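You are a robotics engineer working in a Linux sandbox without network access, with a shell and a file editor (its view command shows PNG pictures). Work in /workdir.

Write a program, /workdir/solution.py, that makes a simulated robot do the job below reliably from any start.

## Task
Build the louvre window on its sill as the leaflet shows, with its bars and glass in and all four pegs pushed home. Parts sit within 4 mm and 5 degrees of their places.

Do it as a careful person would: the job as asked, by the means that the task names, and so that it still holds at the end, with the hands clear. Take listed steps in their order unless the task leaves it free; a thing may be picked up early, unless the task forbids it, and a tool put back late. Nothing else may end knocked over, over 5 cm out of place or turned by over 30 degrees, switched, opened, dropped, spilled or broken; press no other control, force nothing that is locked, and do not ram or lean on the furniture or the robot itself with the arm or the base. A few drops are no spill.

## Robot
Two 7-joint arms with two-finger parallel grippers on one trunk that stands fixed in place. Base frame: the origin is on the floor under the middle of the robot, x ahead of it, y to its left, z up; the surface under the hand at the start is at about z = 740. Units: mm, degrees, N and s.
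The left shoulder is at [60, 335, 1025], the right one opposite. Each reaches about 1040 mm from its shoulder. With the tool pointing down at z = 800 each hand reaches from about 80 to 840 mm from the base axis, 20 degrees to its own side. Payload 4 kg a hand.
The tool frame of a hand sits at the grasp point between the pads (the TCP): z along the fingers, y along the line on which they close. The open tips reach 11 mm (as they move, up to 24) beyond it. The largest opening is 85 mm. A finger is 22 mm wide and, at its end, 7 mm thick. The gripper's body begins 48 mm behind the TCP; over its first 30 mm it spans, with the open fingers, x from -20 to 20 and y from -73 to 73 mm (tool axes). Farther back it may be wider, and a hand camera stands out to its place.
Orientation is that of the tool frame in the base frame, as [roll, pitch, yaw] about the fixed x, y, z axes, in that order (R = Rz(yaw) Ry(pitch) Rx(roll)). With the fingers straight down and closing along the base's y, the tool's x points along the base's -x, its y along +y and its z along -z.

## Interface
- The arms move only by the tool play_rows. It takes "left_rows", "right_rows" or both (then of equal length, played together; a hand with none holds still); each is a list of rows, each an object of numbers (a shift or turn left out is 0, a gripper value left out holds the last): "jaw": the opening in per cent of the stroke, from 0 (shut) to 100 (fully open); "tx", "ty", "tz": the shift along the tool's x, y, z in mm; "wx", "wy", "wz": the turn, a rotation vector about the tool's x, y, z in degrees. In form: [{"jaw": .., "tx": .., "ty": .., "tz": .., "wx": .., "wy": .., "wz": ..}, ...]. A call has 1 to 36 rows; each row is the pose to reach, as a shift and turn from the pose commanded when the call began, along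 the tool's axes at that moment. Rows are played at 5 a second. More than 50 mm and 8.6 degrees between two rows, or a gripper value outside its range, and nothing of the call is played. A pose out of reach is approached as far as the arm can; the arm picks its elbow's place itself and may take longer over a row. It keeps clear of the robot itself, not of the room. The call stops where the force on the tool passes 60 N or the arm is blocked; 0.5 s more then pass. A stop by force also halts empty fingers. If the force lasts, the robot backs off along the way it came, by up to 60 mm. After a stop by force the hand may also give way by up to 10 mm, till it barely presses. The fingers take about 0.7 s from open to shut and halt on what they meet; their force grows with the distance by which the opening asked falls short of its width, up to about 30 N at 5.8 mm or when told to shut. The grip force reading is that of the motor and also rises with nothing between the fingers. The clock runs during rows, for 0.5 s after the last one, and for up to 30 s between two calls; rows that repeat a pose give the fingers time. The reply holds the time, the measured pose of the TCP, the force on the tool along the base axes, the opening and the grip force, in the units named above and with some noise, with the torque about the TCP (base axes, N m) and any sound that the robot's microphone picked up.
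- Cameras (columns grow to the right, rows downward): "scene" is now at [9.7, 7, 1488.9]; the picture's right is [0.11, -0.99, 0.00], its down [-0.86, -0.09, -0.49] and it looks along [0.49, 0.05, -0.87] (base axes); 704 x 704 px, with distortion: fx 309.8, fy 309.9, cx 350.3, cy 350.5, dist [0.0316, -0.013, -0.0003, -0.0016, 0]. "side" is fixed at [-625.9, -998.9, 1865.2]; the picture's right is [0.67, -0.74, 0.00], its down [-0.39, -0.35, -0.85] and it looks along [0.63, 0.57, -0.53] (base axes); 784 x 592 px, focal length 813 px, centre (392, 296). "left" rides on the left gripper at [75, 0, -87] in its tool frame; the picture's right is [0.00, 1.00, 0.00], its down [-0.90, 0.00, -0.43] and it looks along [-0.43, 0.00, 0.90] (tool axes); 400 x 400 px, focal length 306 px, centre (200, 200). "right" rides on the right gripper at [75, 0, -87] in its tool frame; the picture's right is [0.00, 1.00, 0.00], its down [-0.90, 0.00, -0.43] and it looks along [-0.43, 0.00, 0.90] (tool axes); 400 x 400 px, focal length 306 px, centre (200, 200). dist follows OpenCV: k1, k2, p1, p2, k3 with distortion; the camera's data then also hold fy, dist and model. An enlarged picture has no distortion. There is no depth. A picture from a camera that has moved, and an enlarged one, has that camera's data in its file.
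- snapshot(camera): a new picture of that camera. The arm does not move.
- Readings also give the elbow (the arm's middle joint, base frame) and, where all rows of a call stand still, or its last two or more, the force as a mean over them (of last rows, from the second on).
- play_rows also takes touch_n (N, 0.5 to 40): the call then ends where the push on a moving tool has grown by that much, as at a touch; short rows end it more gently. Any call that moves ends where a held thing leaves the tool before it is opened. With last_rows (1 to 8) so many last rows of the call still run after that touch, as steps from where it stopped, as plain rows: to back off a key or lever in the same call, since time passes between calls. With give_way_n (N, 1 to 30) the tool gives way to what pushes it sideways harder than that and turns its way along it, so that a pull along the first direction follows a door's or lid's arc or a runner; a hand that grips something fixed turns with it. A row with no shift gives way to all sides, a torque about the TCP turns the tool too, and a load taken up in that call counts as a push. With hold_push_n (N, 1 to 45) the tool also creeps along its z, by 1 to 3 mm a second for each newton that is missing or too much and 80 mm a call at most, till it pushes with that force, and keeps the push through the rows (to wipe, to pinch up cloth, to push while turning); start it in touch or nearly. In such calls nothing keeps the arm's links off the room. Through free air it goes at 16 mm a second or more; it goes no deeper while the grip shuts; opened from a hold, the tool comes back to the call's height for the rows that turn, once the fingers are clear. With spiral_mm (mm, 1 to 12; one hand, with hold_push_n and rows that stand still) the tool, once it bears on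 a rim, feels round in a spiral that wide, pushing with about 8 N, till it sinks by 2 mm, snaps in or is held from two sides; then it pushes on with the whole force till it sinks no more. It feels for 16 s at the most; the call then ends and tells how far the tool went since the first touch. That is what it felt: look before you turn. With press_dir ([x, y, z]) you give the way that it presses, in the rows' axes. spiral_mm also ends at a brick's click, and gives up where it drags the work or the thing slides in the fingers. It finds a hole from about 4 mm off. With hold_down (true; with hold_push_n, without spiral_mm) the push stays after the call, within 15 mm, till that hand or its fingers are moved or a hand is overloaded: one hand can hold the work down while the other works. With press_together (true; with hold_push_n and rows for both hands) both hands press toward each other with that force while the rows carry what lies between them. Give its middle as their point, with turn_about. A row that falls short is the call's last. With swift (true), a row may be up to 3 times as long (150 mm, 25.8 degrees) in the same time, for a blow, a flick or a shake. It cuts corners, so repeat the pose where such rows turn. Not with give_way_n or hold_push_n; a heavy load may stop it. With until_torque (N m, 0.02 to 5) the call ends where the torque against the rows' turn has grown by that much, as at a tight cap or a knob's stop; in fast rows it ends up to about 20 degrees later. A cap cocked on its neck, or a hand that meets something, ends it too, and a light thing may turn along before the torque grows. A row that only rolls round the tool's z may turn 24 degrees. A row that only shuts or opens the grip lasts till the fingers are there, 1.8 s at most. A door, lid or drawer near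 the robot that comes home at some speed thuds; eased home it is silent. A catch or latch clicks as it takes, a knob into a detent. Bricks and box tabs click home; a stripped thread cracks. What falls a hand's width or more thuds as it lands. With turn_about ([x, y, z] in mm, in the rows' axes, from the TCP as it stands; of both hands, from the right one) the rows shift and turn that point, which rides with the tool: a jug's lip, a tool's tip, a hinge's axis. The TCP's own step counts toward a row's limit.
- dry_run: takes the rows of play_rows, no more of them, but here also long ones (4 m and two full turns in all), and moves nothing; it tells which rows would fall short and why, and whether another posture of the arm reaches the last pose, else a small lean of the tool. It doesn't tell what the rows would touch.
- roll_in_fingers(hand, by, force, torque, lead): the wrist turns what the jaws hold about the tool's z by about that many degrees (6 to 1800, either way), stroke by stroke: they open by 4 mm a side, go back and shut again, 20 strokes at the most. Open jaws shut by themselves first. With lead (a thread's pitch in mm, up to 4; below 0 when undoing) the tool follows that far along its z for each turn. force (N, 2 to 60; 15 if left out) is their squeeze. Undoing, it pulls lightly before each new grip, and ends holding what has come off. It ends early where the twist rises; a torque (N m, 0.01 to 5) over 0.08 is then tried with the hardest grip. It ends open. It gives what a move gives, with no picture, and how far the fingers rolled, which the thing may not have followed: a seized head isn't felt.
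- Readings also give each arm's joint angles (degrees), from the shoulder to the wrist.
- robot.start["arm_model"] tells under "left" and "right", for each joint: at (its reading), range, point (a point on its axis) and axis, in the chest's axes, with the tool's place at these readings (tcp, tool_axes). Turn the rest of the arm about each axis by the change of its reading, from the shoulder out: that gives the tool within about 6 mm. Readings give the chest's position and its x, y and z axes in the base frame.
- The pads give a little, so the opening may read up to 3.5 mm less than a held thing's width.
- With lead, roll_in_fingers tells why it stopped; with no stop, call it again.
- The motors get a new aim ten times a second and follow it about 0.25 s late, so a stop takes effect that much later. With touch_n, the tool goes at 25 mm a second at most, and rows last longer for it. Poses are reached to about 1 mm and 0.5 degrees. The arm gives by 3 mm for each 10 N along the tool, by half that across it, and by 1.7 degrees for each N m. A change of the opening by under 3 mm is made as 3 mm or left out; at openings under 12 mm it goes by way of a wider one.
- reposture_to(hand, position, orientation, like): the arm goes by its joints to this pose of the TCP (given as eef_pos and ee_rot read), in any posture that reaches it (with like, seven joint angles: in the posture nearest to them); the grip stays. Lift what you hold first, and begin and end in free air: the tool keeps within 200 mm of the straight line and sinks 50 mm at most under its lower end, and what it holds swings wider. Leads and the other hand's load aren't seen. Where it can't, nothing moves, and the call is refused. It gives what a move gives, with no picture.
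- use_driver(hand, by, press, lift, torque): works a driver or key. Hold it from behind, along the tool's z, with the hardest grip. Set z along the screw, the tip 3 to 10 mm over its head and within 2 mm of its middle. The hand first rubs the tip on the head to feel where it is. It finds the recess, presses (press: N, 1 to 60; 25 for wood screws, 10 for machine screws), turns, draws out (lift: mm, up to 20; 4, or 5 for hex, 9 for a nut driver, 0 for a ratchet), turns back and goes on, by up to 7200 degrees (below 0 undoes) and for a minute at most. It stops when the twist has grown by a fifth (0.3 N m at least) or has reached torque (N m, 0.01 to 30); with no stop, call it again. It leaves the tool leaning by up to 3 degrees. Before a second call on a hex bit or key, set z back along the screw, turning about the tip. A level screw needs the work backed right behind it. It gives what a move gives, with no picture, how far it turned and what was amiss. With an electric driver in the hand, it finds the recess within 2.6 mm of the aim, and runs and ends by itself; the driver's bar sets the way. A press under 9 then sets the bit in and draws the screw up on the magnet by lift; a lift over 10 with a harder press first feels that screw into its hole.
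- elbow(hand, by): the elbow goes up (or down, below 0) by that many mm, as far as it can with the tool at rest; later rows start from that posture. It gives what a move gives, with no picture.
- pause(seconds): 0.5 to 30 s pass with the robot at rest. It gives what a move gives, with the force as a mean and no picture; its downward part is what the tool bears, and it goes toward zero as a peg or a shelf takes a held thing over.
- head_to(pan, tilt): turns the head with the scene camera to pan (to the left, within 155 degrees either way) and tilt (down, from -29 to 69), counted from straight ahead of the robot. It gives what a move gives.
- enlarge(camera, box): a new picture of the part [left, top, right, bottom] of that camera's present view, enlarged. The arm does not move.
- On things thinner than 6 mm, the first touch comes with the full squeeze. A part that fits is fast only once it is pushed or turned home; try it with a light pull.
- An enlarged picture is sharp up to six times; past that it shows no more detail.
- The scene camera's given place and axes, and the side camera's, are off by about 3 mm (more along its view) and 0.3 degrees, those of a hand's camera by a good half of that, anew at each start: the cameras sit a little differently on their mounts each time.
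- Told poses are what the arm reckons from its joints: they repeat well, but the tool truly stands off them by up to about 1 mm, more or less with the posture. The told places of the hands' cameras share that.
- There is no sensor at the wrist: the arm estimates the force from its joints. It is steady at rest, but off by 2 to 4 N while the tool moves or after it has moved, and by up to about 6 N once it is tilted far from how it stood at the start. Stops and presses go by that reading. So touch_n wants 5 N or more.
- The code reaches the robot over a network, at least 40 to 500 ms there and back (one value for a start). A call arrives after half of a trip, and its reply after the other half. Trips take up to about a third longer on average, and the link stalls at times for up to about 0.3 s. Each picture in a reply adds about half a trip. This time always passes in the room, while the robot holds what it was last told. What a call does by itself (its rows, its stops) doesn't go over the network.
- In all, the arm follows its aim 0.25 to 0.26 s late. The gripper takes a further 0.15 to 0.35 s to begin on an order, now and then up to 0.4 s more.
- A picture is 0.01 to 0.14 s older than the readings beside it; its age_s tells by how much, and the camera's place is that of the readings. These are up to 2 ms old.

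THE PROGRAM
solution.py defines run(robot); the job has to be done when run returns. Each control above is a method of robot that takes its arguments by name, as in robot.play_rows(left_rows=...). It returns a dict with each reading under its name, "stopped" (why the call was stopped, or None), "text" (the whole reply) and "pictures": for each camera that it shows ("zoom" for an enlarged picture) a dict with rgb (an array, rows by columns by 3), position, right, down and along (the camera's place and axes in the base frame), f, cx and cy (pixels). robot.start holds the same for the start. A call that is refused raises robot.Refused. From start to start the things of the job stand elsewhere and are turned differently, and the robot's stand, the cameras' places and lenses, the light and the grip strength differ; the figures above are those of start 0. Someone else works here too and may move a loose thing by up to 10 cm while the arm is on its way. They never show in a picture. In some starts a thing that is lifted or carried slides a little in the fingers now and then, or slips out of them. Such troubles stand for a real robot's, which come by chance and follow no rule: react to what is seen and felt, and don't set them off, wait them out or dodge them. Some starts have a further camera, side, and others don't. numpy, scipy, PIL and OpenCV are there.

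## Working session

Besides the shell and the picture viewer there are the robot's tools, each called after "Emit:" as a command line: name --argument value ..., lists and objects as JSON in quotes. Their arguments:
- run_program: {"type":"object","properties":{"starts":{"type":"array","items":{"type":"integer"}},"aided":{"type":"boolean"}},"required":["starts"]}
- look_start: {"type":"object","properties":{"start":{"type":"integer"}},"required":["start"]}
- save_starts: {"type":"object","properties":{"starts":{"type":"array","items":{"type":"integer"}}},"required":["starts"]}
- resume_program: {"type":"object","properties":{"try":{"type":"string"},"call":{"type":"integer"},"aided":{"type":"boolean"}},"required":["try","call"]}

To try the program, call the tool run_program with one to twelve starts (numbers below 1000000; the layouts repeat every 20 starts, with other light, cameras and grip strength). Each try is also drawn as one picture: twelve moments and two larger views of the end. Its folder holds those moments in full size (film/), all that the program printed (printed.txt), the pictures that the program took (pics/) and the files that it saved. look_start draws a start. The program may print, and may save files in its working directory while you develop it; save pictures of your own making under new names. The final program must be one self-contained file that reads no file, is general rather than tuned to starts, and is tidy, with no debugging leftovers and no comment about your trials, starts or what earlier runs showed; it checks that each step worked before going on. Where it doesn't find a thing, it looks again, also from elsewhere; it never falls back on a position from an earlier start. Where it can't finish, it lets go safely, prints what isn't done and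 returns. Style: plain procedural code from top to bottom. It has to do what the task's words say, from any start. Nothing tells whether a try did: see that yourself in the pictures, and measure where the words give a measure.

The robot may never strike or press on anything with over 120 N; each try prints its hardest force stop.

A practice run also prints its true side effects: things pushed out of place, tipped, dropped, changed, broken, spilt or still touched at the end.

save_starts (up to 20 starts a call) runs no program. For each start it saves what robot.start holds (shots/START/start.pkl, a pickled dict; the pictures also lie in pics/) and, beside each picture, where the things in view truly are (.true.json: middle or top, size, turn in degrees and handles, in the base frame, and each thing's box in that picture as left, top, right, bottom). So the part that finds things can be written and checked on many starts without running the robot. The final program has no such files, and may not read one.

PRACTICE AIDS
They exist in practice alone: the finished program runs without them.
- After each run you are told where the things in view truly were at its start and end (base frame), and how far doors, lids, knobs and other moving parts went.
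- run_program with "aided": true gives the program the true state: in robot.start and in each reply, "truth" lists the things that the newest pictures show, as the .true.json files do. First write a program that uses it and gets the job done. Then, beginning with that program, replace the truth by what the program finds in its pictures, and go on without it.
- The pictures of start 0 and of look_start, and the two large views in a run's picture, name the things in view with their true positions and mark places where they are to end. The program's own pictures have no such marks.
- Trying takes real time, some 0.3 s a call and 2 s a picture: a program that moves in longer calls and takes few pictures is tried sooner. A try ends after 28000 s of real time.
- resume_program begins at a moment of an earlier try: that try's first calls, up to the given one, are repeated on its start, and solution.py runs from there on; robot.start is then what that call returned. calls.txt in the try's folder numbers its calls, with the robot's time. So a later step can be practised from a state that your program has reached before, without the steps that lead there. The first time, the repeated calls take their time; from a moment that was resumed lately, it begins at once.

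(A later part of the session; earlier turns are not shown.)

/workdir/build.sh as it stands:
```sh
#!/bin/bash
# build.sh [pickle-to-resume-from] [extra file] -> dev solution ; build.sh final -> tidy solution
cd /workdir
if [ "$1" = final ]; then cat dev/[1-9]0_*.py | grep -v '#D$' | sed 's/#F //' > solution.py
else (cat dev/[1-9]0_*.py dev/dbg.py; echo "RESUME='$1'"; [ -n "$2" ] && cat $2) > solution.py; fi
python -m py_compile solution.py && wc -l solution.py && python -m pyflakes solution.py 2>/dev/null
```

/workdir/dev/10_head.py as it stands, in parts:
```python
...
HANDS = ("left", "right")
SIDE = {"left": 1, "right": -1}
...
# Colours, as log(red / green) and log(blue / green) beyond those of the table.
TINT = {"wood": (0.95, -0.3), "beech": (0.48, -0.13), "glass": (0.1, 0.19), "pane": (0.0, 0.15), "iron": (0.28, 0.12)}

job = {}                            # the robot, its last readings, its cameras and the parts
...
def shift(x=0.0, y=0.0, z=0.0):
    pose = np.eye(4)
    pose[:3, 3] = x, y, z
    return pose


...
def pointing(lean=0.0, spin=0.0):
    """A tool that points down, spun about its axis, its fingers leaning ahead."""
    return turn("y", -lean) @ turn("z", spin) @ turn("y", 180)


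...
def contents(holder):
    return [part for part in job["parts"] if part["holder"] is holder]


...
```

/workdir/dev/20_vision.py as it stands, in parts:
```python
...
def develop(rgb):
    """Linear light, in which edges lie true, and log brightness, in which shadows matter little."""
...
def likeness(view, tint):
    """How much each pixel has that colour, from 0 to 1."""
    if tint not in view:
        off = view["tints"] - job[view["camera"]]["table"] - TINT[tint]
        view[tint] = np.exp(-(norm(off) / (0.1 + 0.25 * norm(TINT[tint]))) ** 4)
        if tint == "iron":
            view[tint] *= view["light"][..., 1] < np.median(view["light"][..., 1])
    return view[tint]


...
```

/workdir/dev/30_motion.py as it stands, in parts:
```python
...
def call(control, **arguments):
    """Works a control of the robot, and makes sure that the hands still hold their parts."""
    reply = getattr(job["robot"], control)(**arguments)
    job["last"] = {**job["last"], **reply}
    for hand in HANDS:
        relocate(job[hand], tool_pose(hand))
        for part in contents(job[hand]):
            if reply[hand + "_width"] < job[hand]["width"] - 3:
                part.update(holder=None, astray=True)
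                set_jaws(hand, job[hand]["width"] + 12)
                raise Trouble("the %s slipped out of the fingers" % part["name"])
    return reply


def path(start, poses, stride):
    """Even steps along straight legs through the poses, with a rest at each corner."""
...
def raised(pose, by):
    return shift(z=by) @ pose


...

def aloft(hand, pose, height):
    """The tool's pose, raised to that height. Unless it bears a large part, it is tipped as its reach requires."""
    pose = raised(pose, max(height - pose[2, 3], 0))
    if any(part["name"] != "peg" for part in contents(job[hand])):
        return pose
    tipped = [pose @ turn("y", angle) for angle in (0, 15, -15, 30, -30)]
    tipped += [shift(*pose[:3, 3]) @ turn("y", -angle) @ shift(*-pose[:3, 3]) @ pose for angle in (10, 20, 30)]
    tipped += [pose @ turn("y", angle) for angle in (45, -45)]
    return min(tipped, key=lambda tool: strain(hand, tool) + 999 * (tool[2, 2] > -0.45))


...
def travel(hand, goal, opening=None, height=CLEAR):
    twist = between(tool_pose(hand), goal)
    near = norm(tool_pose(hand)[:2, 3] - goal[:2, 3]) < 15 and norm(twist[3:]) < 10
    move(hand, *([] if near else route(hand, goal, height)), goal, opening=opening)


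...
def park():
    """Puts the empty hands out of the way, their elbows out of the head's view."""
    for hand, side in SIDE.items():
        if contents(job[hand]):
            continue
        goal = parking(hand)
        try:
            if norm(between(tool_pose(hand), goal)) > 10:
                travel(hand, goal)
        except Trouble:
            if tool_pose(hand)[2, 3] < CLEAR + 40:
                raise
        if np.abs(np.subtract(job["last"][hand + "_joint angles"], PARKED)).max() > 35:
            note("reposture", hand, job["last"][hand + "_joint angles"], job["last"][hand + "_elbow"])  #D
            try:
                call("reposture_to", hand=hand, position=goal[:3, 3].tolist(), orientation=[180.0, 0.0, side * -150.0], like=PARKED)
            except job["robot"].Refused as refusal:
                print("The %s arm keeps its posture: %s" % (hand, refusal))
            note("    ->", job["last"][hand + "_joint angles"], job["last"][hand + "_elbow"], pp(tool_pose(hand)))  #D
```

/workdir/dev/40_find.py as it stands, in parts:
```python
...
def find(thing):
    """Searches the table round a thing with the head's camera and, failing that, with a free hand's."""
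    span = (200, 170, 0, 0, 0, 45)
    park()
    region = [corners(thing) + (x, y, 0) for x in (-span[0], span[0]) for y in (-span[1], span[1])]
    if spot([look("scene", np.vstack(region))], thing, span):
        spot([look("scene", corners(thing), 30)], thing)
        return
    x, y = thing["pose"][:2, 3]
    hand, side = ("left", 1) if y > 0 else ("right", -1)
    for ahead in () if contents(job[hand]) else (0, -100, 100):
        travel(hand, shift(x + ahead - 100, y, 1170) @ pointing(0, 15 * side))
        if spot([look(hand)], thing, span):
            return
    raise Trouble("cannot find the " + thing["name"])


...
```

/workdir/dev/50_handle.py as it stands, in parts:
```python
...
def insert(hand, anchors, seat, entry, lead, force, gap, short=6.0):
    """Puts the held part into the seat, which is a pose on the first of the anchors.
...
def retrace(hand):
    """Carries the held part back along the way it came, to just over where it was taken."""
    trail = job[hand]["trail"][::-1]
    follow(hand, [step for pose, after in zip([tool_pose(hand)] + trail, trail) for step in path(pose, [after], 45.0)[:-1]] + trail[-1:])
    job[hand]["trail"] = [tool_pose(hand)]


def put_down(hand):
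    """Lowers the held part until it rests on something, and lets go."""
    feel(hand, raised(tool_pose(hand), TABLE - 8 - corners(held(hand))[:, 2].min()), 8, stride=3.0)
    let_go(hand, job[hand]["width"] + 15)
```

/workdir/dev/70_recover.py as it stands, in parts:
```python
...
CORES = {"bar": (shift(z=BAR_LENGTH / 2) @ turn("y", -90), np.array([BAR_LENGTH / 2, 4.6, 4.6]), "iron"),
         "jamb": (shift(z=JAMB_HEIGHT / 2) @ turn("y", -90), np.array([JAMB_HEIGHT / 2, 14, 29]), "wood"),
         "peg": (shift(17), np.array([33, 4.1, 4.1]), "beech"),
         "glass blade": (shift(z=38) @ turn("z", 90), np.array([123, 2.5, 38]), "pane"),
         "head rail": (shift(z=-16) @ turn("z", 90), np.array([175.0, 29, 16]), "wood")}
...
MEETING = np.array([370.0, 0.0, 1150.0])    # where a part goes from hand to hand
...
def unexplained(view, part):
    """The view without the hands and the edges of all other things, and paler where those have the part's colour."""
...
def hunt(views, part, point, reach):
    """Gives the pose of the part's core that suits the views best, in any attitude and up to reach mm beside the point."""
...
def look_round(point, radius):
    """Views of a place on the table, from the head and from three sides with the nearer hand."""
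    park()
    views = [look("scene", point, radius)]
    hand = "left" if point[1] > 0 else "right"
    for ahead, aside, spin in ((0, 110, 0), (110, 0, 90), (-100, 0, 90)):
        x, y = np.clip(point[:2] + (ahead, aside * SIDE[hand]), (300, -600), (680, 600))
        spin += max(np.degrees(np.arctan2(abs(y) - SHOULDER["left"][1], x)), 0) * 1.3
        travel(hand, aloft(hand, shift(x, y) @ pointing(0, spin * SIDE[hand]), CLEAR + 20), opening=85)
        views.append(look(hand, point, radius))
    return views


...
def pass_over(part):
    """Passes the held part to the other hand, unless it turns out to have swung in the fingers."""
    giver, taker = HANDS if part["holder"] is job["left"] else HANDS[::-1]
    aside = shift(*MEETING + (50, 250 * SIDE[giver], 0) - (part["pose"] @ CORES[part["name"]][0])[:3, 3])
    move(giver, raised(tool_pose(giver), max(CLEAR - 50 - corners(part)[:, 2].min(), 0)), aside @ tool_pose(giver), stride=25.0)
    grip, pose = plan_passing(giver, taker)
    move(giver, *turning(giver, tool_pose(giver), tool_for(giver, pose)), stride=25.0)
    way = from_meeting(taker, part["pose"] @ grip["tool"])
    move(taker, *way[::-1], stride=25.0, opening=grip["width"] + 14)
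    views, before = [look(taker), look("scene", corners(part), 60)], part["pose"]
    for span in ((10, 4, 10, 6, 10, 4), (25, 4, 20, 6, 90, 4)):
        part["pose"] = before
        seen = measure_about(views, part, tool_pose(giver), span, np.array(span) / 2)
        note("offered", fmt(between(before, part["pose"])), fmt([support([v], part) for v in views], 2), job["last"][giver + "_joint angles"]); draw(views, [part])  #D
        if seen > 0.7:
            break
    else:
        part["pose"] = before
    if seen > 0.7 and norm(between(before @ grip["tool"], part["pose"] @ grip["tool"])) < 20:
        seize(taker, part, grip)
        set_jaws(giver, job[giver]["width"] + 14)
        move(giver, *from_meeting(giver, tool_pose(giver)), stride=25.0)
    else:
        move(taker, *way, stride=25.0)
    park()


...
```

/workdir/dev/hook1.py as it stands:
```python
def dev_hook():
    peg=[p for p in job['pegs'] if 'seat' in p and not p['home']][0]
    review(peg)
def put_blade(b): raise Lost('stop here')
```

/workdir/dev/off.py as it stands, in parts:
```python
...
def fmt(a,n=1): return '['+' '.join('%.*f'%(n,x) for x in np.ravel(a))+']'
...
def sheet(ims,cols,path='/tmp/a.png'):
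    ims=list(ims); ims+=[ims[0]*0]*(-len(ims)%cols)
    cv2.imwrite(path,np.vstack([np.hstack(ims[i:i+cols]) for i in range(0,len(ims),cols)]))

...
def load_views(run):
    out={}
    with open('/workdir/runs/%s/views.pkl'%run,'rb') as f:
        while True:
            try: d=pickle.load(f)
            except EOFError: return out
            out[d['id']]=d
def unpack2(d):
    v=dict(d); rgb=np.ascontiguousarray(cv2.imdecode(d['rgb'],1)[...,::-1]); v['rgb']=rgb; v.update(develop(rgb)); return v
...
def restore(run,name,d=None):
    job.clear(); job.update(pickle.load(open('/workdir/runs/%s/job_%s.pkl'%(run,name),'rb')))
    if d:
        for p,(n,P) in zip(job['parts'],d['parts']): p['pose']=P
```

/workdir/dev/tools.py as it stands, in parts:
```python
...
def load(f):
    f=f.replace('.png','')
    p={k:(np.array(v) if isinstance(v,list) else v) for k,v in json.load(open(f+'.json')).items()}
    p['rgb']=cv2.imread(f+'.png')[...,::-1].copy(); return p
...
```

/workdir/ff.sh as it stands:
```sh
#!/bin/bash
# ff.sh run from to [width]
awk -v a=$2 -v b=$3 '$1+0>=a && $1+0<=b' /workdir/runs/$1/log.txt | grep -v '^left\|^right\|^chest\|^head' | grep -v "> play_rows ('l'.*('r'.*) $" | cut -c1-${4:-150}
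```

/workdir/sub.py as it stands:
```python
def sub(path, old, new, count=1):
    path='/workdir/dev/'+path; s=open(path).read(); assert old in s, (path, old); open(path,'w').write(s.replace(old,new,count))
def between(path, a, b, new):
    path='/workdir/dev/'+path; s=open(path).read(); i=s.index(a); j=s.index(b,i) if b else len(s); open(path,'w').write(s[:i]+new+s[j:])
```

```bash
cd /workdir && cat > dev/t34.py <<'EOF'
exec(open('/workdir/dev/off.py').read())
import os
def tints(rgb):
    v=develop(rgb); c=v['tints'].reshape(-1,2); tb=np.median(c[c[:,0]<np.percentile(c[:,0],4)+0.1],axis=0); d=c-tb
    w=d[d[:,0]>np.percentile(d[:,0],99.7)-0.1]
    return fmt(tb,2),fmt(np.median(w,0),2)
for f in ['start0/pics/000_scene.png','start0/pics/000_left.png']+sorted(glob.glob('shots/*/pics/*scene*.png'))[:8]:
    print(f,*tints(cv2.imread(f)[...,::-1]), time.ctime(os.path.getmtime(f)))
for run in sorted(os.listdir('runs'))[::7]:
    if os.path.exists('runs/%s/views.pkl'%run):
        d=pickle.load(open('runs/%s/views.pkl'%run,'rb'))
        if isinstance(d,dict) and 'rgb' in d: print(run,d['camera'],*tints(cv2.imdecode(d['rgb'],1)[...,::-1]))
EOF
python dev/t34.py
```

```text
start0/pics/000_scene.png [-0.22 -0.21] [1.58 1.48] Thu Jan  1 00:00:00 1970
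start0/pics/000_left.png [-0.11 -0.25] [1.50 1.57] Thu Jan  1 00:00:00 1970
shots/0/pics/000_scene.png [-0.22 -0.21] [0.71 -0.26] Thu Jan  1 00:00:00 1970
shots/1/pics/000_scene.png [-0.19 -0.24] [0.70 -0.25] Thu Jan  1 00:00:00 1970
shots/10/pics/000_scene.png [-0.20 -0.25] [0.70 -0.25] Thu Jan  1 00:00:00 1970
shots/11/pics/000_scene.png [-0.18 -0.26] [0.70 -0.25] Thu Jan  1 00:00:00 1970
shots/12/pics/000_scene.png [-0.17 -0.20] [0.70 -0.25] Thu Jan  1 00:00:00 1970
shots/13/pics/000_scene.png [-0.19 -0.21] [0.70 -0.24] Thu Jan  1 00:00:00 1970
shots/14/pics/000_scene.png [-0.11 -0.31] [0.70 -0.25] Thu Jan  1 00:00:00 1970
shots/15/pics/000_scene.png [-0.21 -0.21] [0.70 -0.25] Thu Jan  1 00:00:00 1970
008_start21 scene [-0.20 -0.25] [0.71 -0.26]
014_start24 scene [-0.19 -0.24] [0.70 -0.26]
021_start22 scene [-0.15 -0.26] [0.70 -0.26]
025_start23 left [-0.20 -0.23] [0.70 -0.25]
026_start46 scene [-0.23 -0.21] [0.70 -0.26]
028_start46 right [-0.21 -0.20] [0.65 -0.33]
035_start40 scene [-0.19 -0.23] [0.70 -0.26]
035_start52 scene [-0.21 -0.22] [0.70 -0.27]
038_start57 scene [-0.18 -0.24] [0.70 -0.26]
039_start54 scene [-0.19 -0.23] [0.70 -0.26]
041_start64 scene [-0.17 -0.24] [0.70 -0.27]
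048_start55 scene [-0.20 -0.23] [0.72 -0.29]
050_start96 scene [-0.20 -0.24] [0.71 -0.27]
057_start86 scene [-0.18 -0.24] [0.70 -0.26]
```

```bash
cd /workdir && python - <<'EOF'
import sys; sys.path.insert(0,'/workdir')
from sub import *
sub('10_head.py','"wood": (0.95, -0.3), "beech": (0.48, -0.13)','"wood": (0.7, -0.22), "beech": (0.35, -0.09)')
sub('10_head.py','"iron": (0.28, 0.12)','"iron": (0.26, 0.08)')
sub('20_vision.py','''        if tint == "iron":
            view[tint] *= view["light"][..., 1] < np.median(view["light"][..., 1])
''','''        brightness = view["light"][..., 1] / np.median(view["light"][..., 1])
        view[tint] *= {"iron": brightness < 1, "beech": brightness > 0.35}.get(tint, True)
''')
EOF
cat > dev/t35.py <<'EOF'
exec(open('/workdir/dev/off.py').read())
run=sys.argv[1]; V=load_views(run); ids=[int(x) for x in sys.argv[3].split(',')]; restore(run,sys.argv[2],V[ids[0]])
part=[p for p in job['parts'] if p['astray']][0]; core,half,tint=CORES[part['name']]
views=[unexplained(unpack2(V[i]),part) for i in ids]; point=np.r_[(part['pose']@core)[:2,3],780]
for k in range(3):
    t=time.time(); hunt(views,part,point,float(sys.argv[4])); print(time.time()-t)
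sheet([im for v in views for im in (cv2.resize(v['rgb'][...,::-1],(400,400)), cv2.resize(np.dstack([likeness(v,tint)*255]*3).astype(np.uint8),(400,400)))],4)
EOF
python dev/t35.py 068_start86 peg2_3 94,96,98,100 220; python dev/t35.py 068_start86 peg2_3 118,120,122,124 400
```

```text
hunt [94, 96, 98, 100] [501.9 -123.4 754.4][156.15 -3.65 35.51] 0.49
9.55902886390686
hunt [94, 96, 98, 100] [502.0 -123.7 754.7][-20.46 -1.35 36.21] 0.48
8.949852705001831
hunt [94, 96, 98, 100] [502.3 -123.9 753.4][-64.76 4.89 -144.54] 0.49
8.471587896347046
hunt [118, 120, 122, 124] [501.3 -124.1 754.2][82.27 -0.03 38.71] 0.47
9.496738910675049
hunt [118, 120, 122, 124] [501.1 -123.6 754.6][-34.16 -12.43 37.99] 0.47
11.4979248046875
hunt [118, 120, 122, 124] [500.8 -124.0 755.6][-158.81 6.30 -141.55] 0.47
11.647456884384155
```

```bash
cd /workdir && python - <<'EOF'
import sys; sys.path.insert(0,'/workdir')
from sub import *
sub('30_motion.py','''def aloft(hand, pose, height):
    """The tool's pose, raised to that height. Unless it bears a large part, it is tipped as its reach requires."""
    pose = raised(pose, max(height - pose[2, 3], 0))
    if any(part["name"] != "peg" for part in contents(job[hand])):
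''','''def laden(hand):
    return any(part["name"] != "peg" for part in contents(job[hand]))


def free_hands(y):
    """The hands that hold nothing, the one on that side of the table first."""
    return [hand for hand in (HANDS if y > 0 else HANDS[::-1]) if not contents(job[hand])]


def aloft(hand, pose, height):
    """The tool's pose, raised to that height. Unless it bears a large part, it is tipped as its reach requires."""
    pose = raised(pose, max(height - pose[2, 3], 0))
    if laden(hand):
''')
sub('30_motion.py','''    """Puts the empty hands out of the way, their elbows out of the head's view."""
    for hand, side in SIDE.items():
        if contents(job[hand]):
''','''    """Puts the hands that bear no large part out of the way, their elbows out of the head's view."""
    for hand, side in SIDE.items():
        if laden(hand):
''')
sub('40_find.py','''    hand, side = ("left", 1) if y > 0 else ("right", -1)
    for ahead in () if contents(job[hand]) else (0, -100, 100):
        travel(hand, shift(x + ahead - 100, y, 1170) @ pointing(0, 15 * side))
''','''    hand = "left" if y > 0 else "right"
    for ahead in () if laden(hand) else (0, -100, 100):
        travel(hand, shift(x + ahead - 100, y, 1170) @ pointing(0, 15 * SIDE[hand]))
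''')
sub('70_recover.py','''    hand = "left" if point[1] > 0 else "right"
''','''    hand = free_hands(point[1])[0]
''')
sub('70_recover.py','''    for hand in HANDS:
        for cost, _, grip''','''    for hand in free_hands(0):
        for cost, _, grip''')
sub('70_recover.py','''    aside = shift(*MEETING''','''    if contents(job[taker]):
        retrace(taker)
        put_down(taker)
        park()
    aside = shift(*MEETING''')
sub('80_job.py','''    for hand in HANDS:
        if contents(job[hand]):
            retrace(hand)
''','''    for hand in filter(laden, HANDS):
        retrace(hand)
''')
EOF
./build.sh /workdir/runs/050_start86/job_peg2_1.pkl dev/hook1.py
```

```text
1926 solution.py
```

Emit:
resume_program --try "050_start86" --call 361

```text
start 86: the program crashed; ended at 957 s after 76 calls; force stops 0; side effects: vent jamb right is still touched; vent peg2 is still touched; picture: runs/069_start86/film.png
truly, at the start (base frame, mm): window sill middle [592.0, 39.0, 760.0], turned -92.0 degrees; left jamb middle [459.0, 322.0, 885.0], turned -93.0 degrees; right jamb middle [580.0, 328.0, 885.0], turned -93.0 degrees; burglar bar middle [455.0, -211.0, 875.0], turned -89.0 degrees; burglar bar middle [497.0, -204.0, 875.0], turned -89.0 degrees; burglar bar middle [539.0, -209.0, 875.0], turned -89.0 degrees; burglar bar middle [581.0, -202.0, 875.0], turned -89.0 degrees; burglar bar middle [622.0, -207.0, 875.0], turned -89.0 degrees; glass blade middle [518.0, 525.0, 788.0], turned 22.0 degrees; glass blade middle [531.0, 491.0, 788.0], turned 22.0 degrees; glass blade middle [544.0, 458.0, 788.0], turned 22.0 degrees; head rail middle [371.0, 36.0, 756.0], turned -91.0 degrees; frame peg middle [540.0, -300.0, 763.0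], turned -95.0 degrees; frame peg middle [537.0, -332.0, 763.0], turned -95.0 degrees; frame peg middle [534.0, -364.0, 763.0], turned -95.0 degrees; frame peg middle [531.0, -396.0, 763.0], turned -95.0 degrees
truly, at the end (base frame, mm): window sill middle [565.0, 44.0, 760.0], turned -82.0 degrees; left jamb middle [513.0, 170.0, 885.0], turned -82.0 degrees; right jamb middle [553.0, -92.0, 885.0], turned -82.0 degrees; burglar bar middle [542.0, 132.0, 877.0], turned -73.0 degrees; burglar bar middle [549.0, 88.0, 877.0], turned -73.0 degrees; burglar bar middle [555.0, 42.0, 877.0], turned -73.0 degrees; burglar bar middle [561.0, 2.0, 877.0], turned -73.0 degrees; burglar bar middle [567.0, -42.0, 877.0], turned -73.0 degrees; glass blade middle [518.0, 525.0, 788.0], turned 22.0 degrees; glass blade middle [531.0, 491.0, 788.0], turned 22.0 degrees; glass blade middle [544.0, 458.0, 788.0], turned 22.0 degrees; head rail middle [371.0, 36.0, 756.0], turned -91.0 degrees; frame peg middle [540.0, -301.0, 763.0], turned -95.0 degrees; frame peg middle [537.0, -333.0, 763.0], turned -96.0 degrees; frame peg middle [498.0, -120.0, 755.0], turned 84.0 degrees; frame peg middle [501.0, 175.0, 765.0], turned -82.0 degrees
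Traceback (most recent call last):
  File "solution.py", line 1835, in run
    build()
    ~~~~~^^
  File "solution.py", line 1810, in build
    install(next_peg(), sill, shift(-62, y, -15), put_peg)
    ~~~~~~~^^^^^^^^^^^^^^^^^^^^^^^^^^^^^^^^^^^^^^^^^^^^^^^
  File "solution.py", line 1793, in install
    if not (attempt(recover, stray) if stray else attempt(put, part)):
            ~~~~~~~^^^^^^^^^^^^^^^^
  File "solution.py", line 1763, in attempt
    step(*arguments)
    ~~~~^^^^^^^^^^^^
  File "solution.py", line 1748, in recover
    fetch_stray(part)
    ~~~~~~~~~~~^^^^^^
  File "solution.py", line 1708, in fetch_stray
    sunk = inside(apply(part["pose"], np.outer(range(PEG_SHAFT), (1, 0, 0))), solids_but(part)).sum()
                                               ~~~~~^^^^^^^^^^^
TypeError: 'float' object cannot be interpreted as an integer
```

```bash
cd /workdir && sed -i 's/np.outer(range(PEG_SHAFT)/np.outer(np.arange(PEG_SHAFT)/' dev/70_recover.py && ./ff.sh 069_start86 0 200 190 | grep -v "^[a-z]" | grep -v "spot"
```

```text
6 inspect peg 6 [-0.9 0.2 -0.1 -0.0 -0.0 -0.1] [0.60 0.46 0.48 0.50 0.42 0.50 0.42] 0.86
13 inspect peg 7 [-38.3 -10.1 0.2 -0.0 0.0 12.5] [0.39 0.53 0.46 0.45 0.51 0.46 0.50] 1.00
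13 ==== SAVE peg2_0 call 13
27 hunt [21, 23, 25, 27] [499.0 -120.4 754.7][9.68 15.55 -149.18] 0.47
35 hunt [29, 31, 33, 35] [498.0 -120.5 753.7][14.81 4.37 -151.79] 0.50
35 hunt [29, 31, 33, 35] [498.0 -119.9 756.4][-108.21 -15.01 31.53] 0.53
35 recognise [499.1 -120.1 753.8][-108.61 -15.46 31.09] [0.52 0.78 0.88 0.52] [0.88 0.96 0.74 0.79]
43 hunt [37, 39, 41, 43] [498.6 -121.2 750.7][-100.79 -14.65 31.56] 0.48
43 hunt [37, 39, 41, 43] [497.5 -119.9 756.4][21.01 14.96 -149.13] 0.51
43 recognise [499.3 -119.8 754.5][159.39 -15.40 31.27] [0.88 0.42 0.51 0.89] [0.94 0.63 0.88 0.86]
51 hunt [45, 47, 49, 51] [497.4 -120.7 752.8][-100.42 -20.17 31.28] 0.44
59 hunt [53, 55, 57, 59] [498.0 -120.9 750.9][0.66 14.43 -148.48] 0.47
59 hunt [53, 55, 57, 59] [498.9 -119.8 755.2][-75.18 4.86 -151.73] 0.50
59 recognise [499.1 -120.2 753.5][-179.98 -15.32 31.08] [0.76 0.80 0.52 0.80] [0.73 0.89 0.60 0.78]
67 hunt [61, 63, 65, 67] [498.0 -120.6 754.1][-69.87 7.63 -151.57] 0.48
67 hunt [61, 63, 65, 67] [499.0 -120.9 751.9][-18.25 -13.06 30.46] 0.50
67 recognise [499.5 -119.8 754.2][-18.25 -14.59 30.85] [0.50 0.87 0.91 0.48] [0.94 0.69 0.87 0.92]
68 plan left 113 False 0 8.2 [498.5 -118.6 768.6][-173.75 14.59 -149.15] 1
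71 near [0.93 0.69 0.84 0.89 0.39]
75 seize [0.5 -0.1 0.5 0.3 -0.1 0.1]
75 grip peg [-1.3 -1.6 1.6] [32.6, 61.6, -40.5, 75.9, 61.6, 58.5, 59.3]
```

```bash
cd /workdir; ls; ls runs | tail -20; wc -l dev/*.py; cat build.sh sm.sh ff.sh
```

```text
__pycache__
bak
bak2
bak3
bak4
bak5
bak6
build.sh
dev
ff.sh
lg.sh
mont.py
pics
prof.py
rl.sh
runs
shots
sm.sh
solution.py
start0
sub.py
050_start96
051_start80
052_start86
053_start86
054_start86
055_start86
056_start86
057_start86
058_start86
059_start86
060_start86
061_start86
062_start86
063_start86
064_start86
065_start86
066_start86
067_start86
068_start86
069_start86
   256 dev/10_head.py
   321 dev/20_vision.py
   247 dev/30_motion.py
   164 dev/40_find.py
   158 dev/50_handle.py
   251 dev/60_steps.py
   358 dev/70_recover.py
    68 dev/80_job.py
    18 dev/90_run.py
    47 dev/base0.py
     5 dev/cases.py
    80 dev/dbg.py
    11 dev/fuse.py
     4 dev/hook1.py
    50 dev/ik.py
     7 dev/lay.py
    74 dev/off.py
    27 dev/t1.py
    22 dev/t10.py
    14 dev/t11.py
    30 dev/t12.py
    51 dev/t13.py
    12 dev/t14.py
    16 dev/t15.py
    15 dev/t16.py
    47 dev/t2.py
    23 dev/t20.py
    34 dev/t21.py
    11 dev/t22.py
    21 dev/t23.py
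    29 dev/t24.py
    12 dev/t25.py
    18 dev/t26.py
    30 dev/t27.py
    16 dev/t28.py
    37 dev/t3.py
     7 dev/t30.py
    10 dev/t31.py
    26 dev/t32.py
    10 dev/t33.py
    12 dev/t34.py
     7 dev/t35.py
    18 dev/t4.py
    10 dev/t5.py
    30 dev/t6.py
    13 dev/t7.py
     8 dev/t8.py
    16 dev/t9.py
    65 dev/tools.py
    13 dev/up.py
     5 dev/v.py
  2834 total
#!/bin/bash
# build.sh [pickle-to-resume-from] [extra file] -> dev solution ; build.sh final -> tidy solution
cd /workdir
if [ "$1" = final ]; then cat dev/[1-9]0_*.py | grep -v '#D$' | sed 's/#F //' > solution.py
else (cat dev/[1-9]0_*.py dev/dbg.py; echo "RESUME='$1'"; [ -n "$2" ] && cat $2) > solution.py; fi
python -m py_compile solution.py && wc -l solution.py && python -m pyflakes solution.py 2>/dev/null
#!/bin/bash
# sm.sh run: short summary of each start of a run
for d in /workdir/runs/$1*; do echo "== $(basename $d)"; grep -E "^[0-9]+ +(LEANS|DROP|TROUBLE|GAVE|WIDTH|SHORT|STRAIN|DRY|> .*(limit|blocked|heard))|inspect (peg|glass|head|jamb)" $d/log.txt | cut -c1-${2:-130} | grep -v "${3:-@@@}"; done
#!/bin/bash
# ff.sh run from to [width]
awk -v a=$2 -v b=$3 '$1+0>=a && $1+0<=b' /workdir/runs/$1/log.txt | grep -v '^left\|^right\|^chest\|^head' | grep -v "> play_rows ('l'.*('r'.*) $" | cut -c1-${4:-150}
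```

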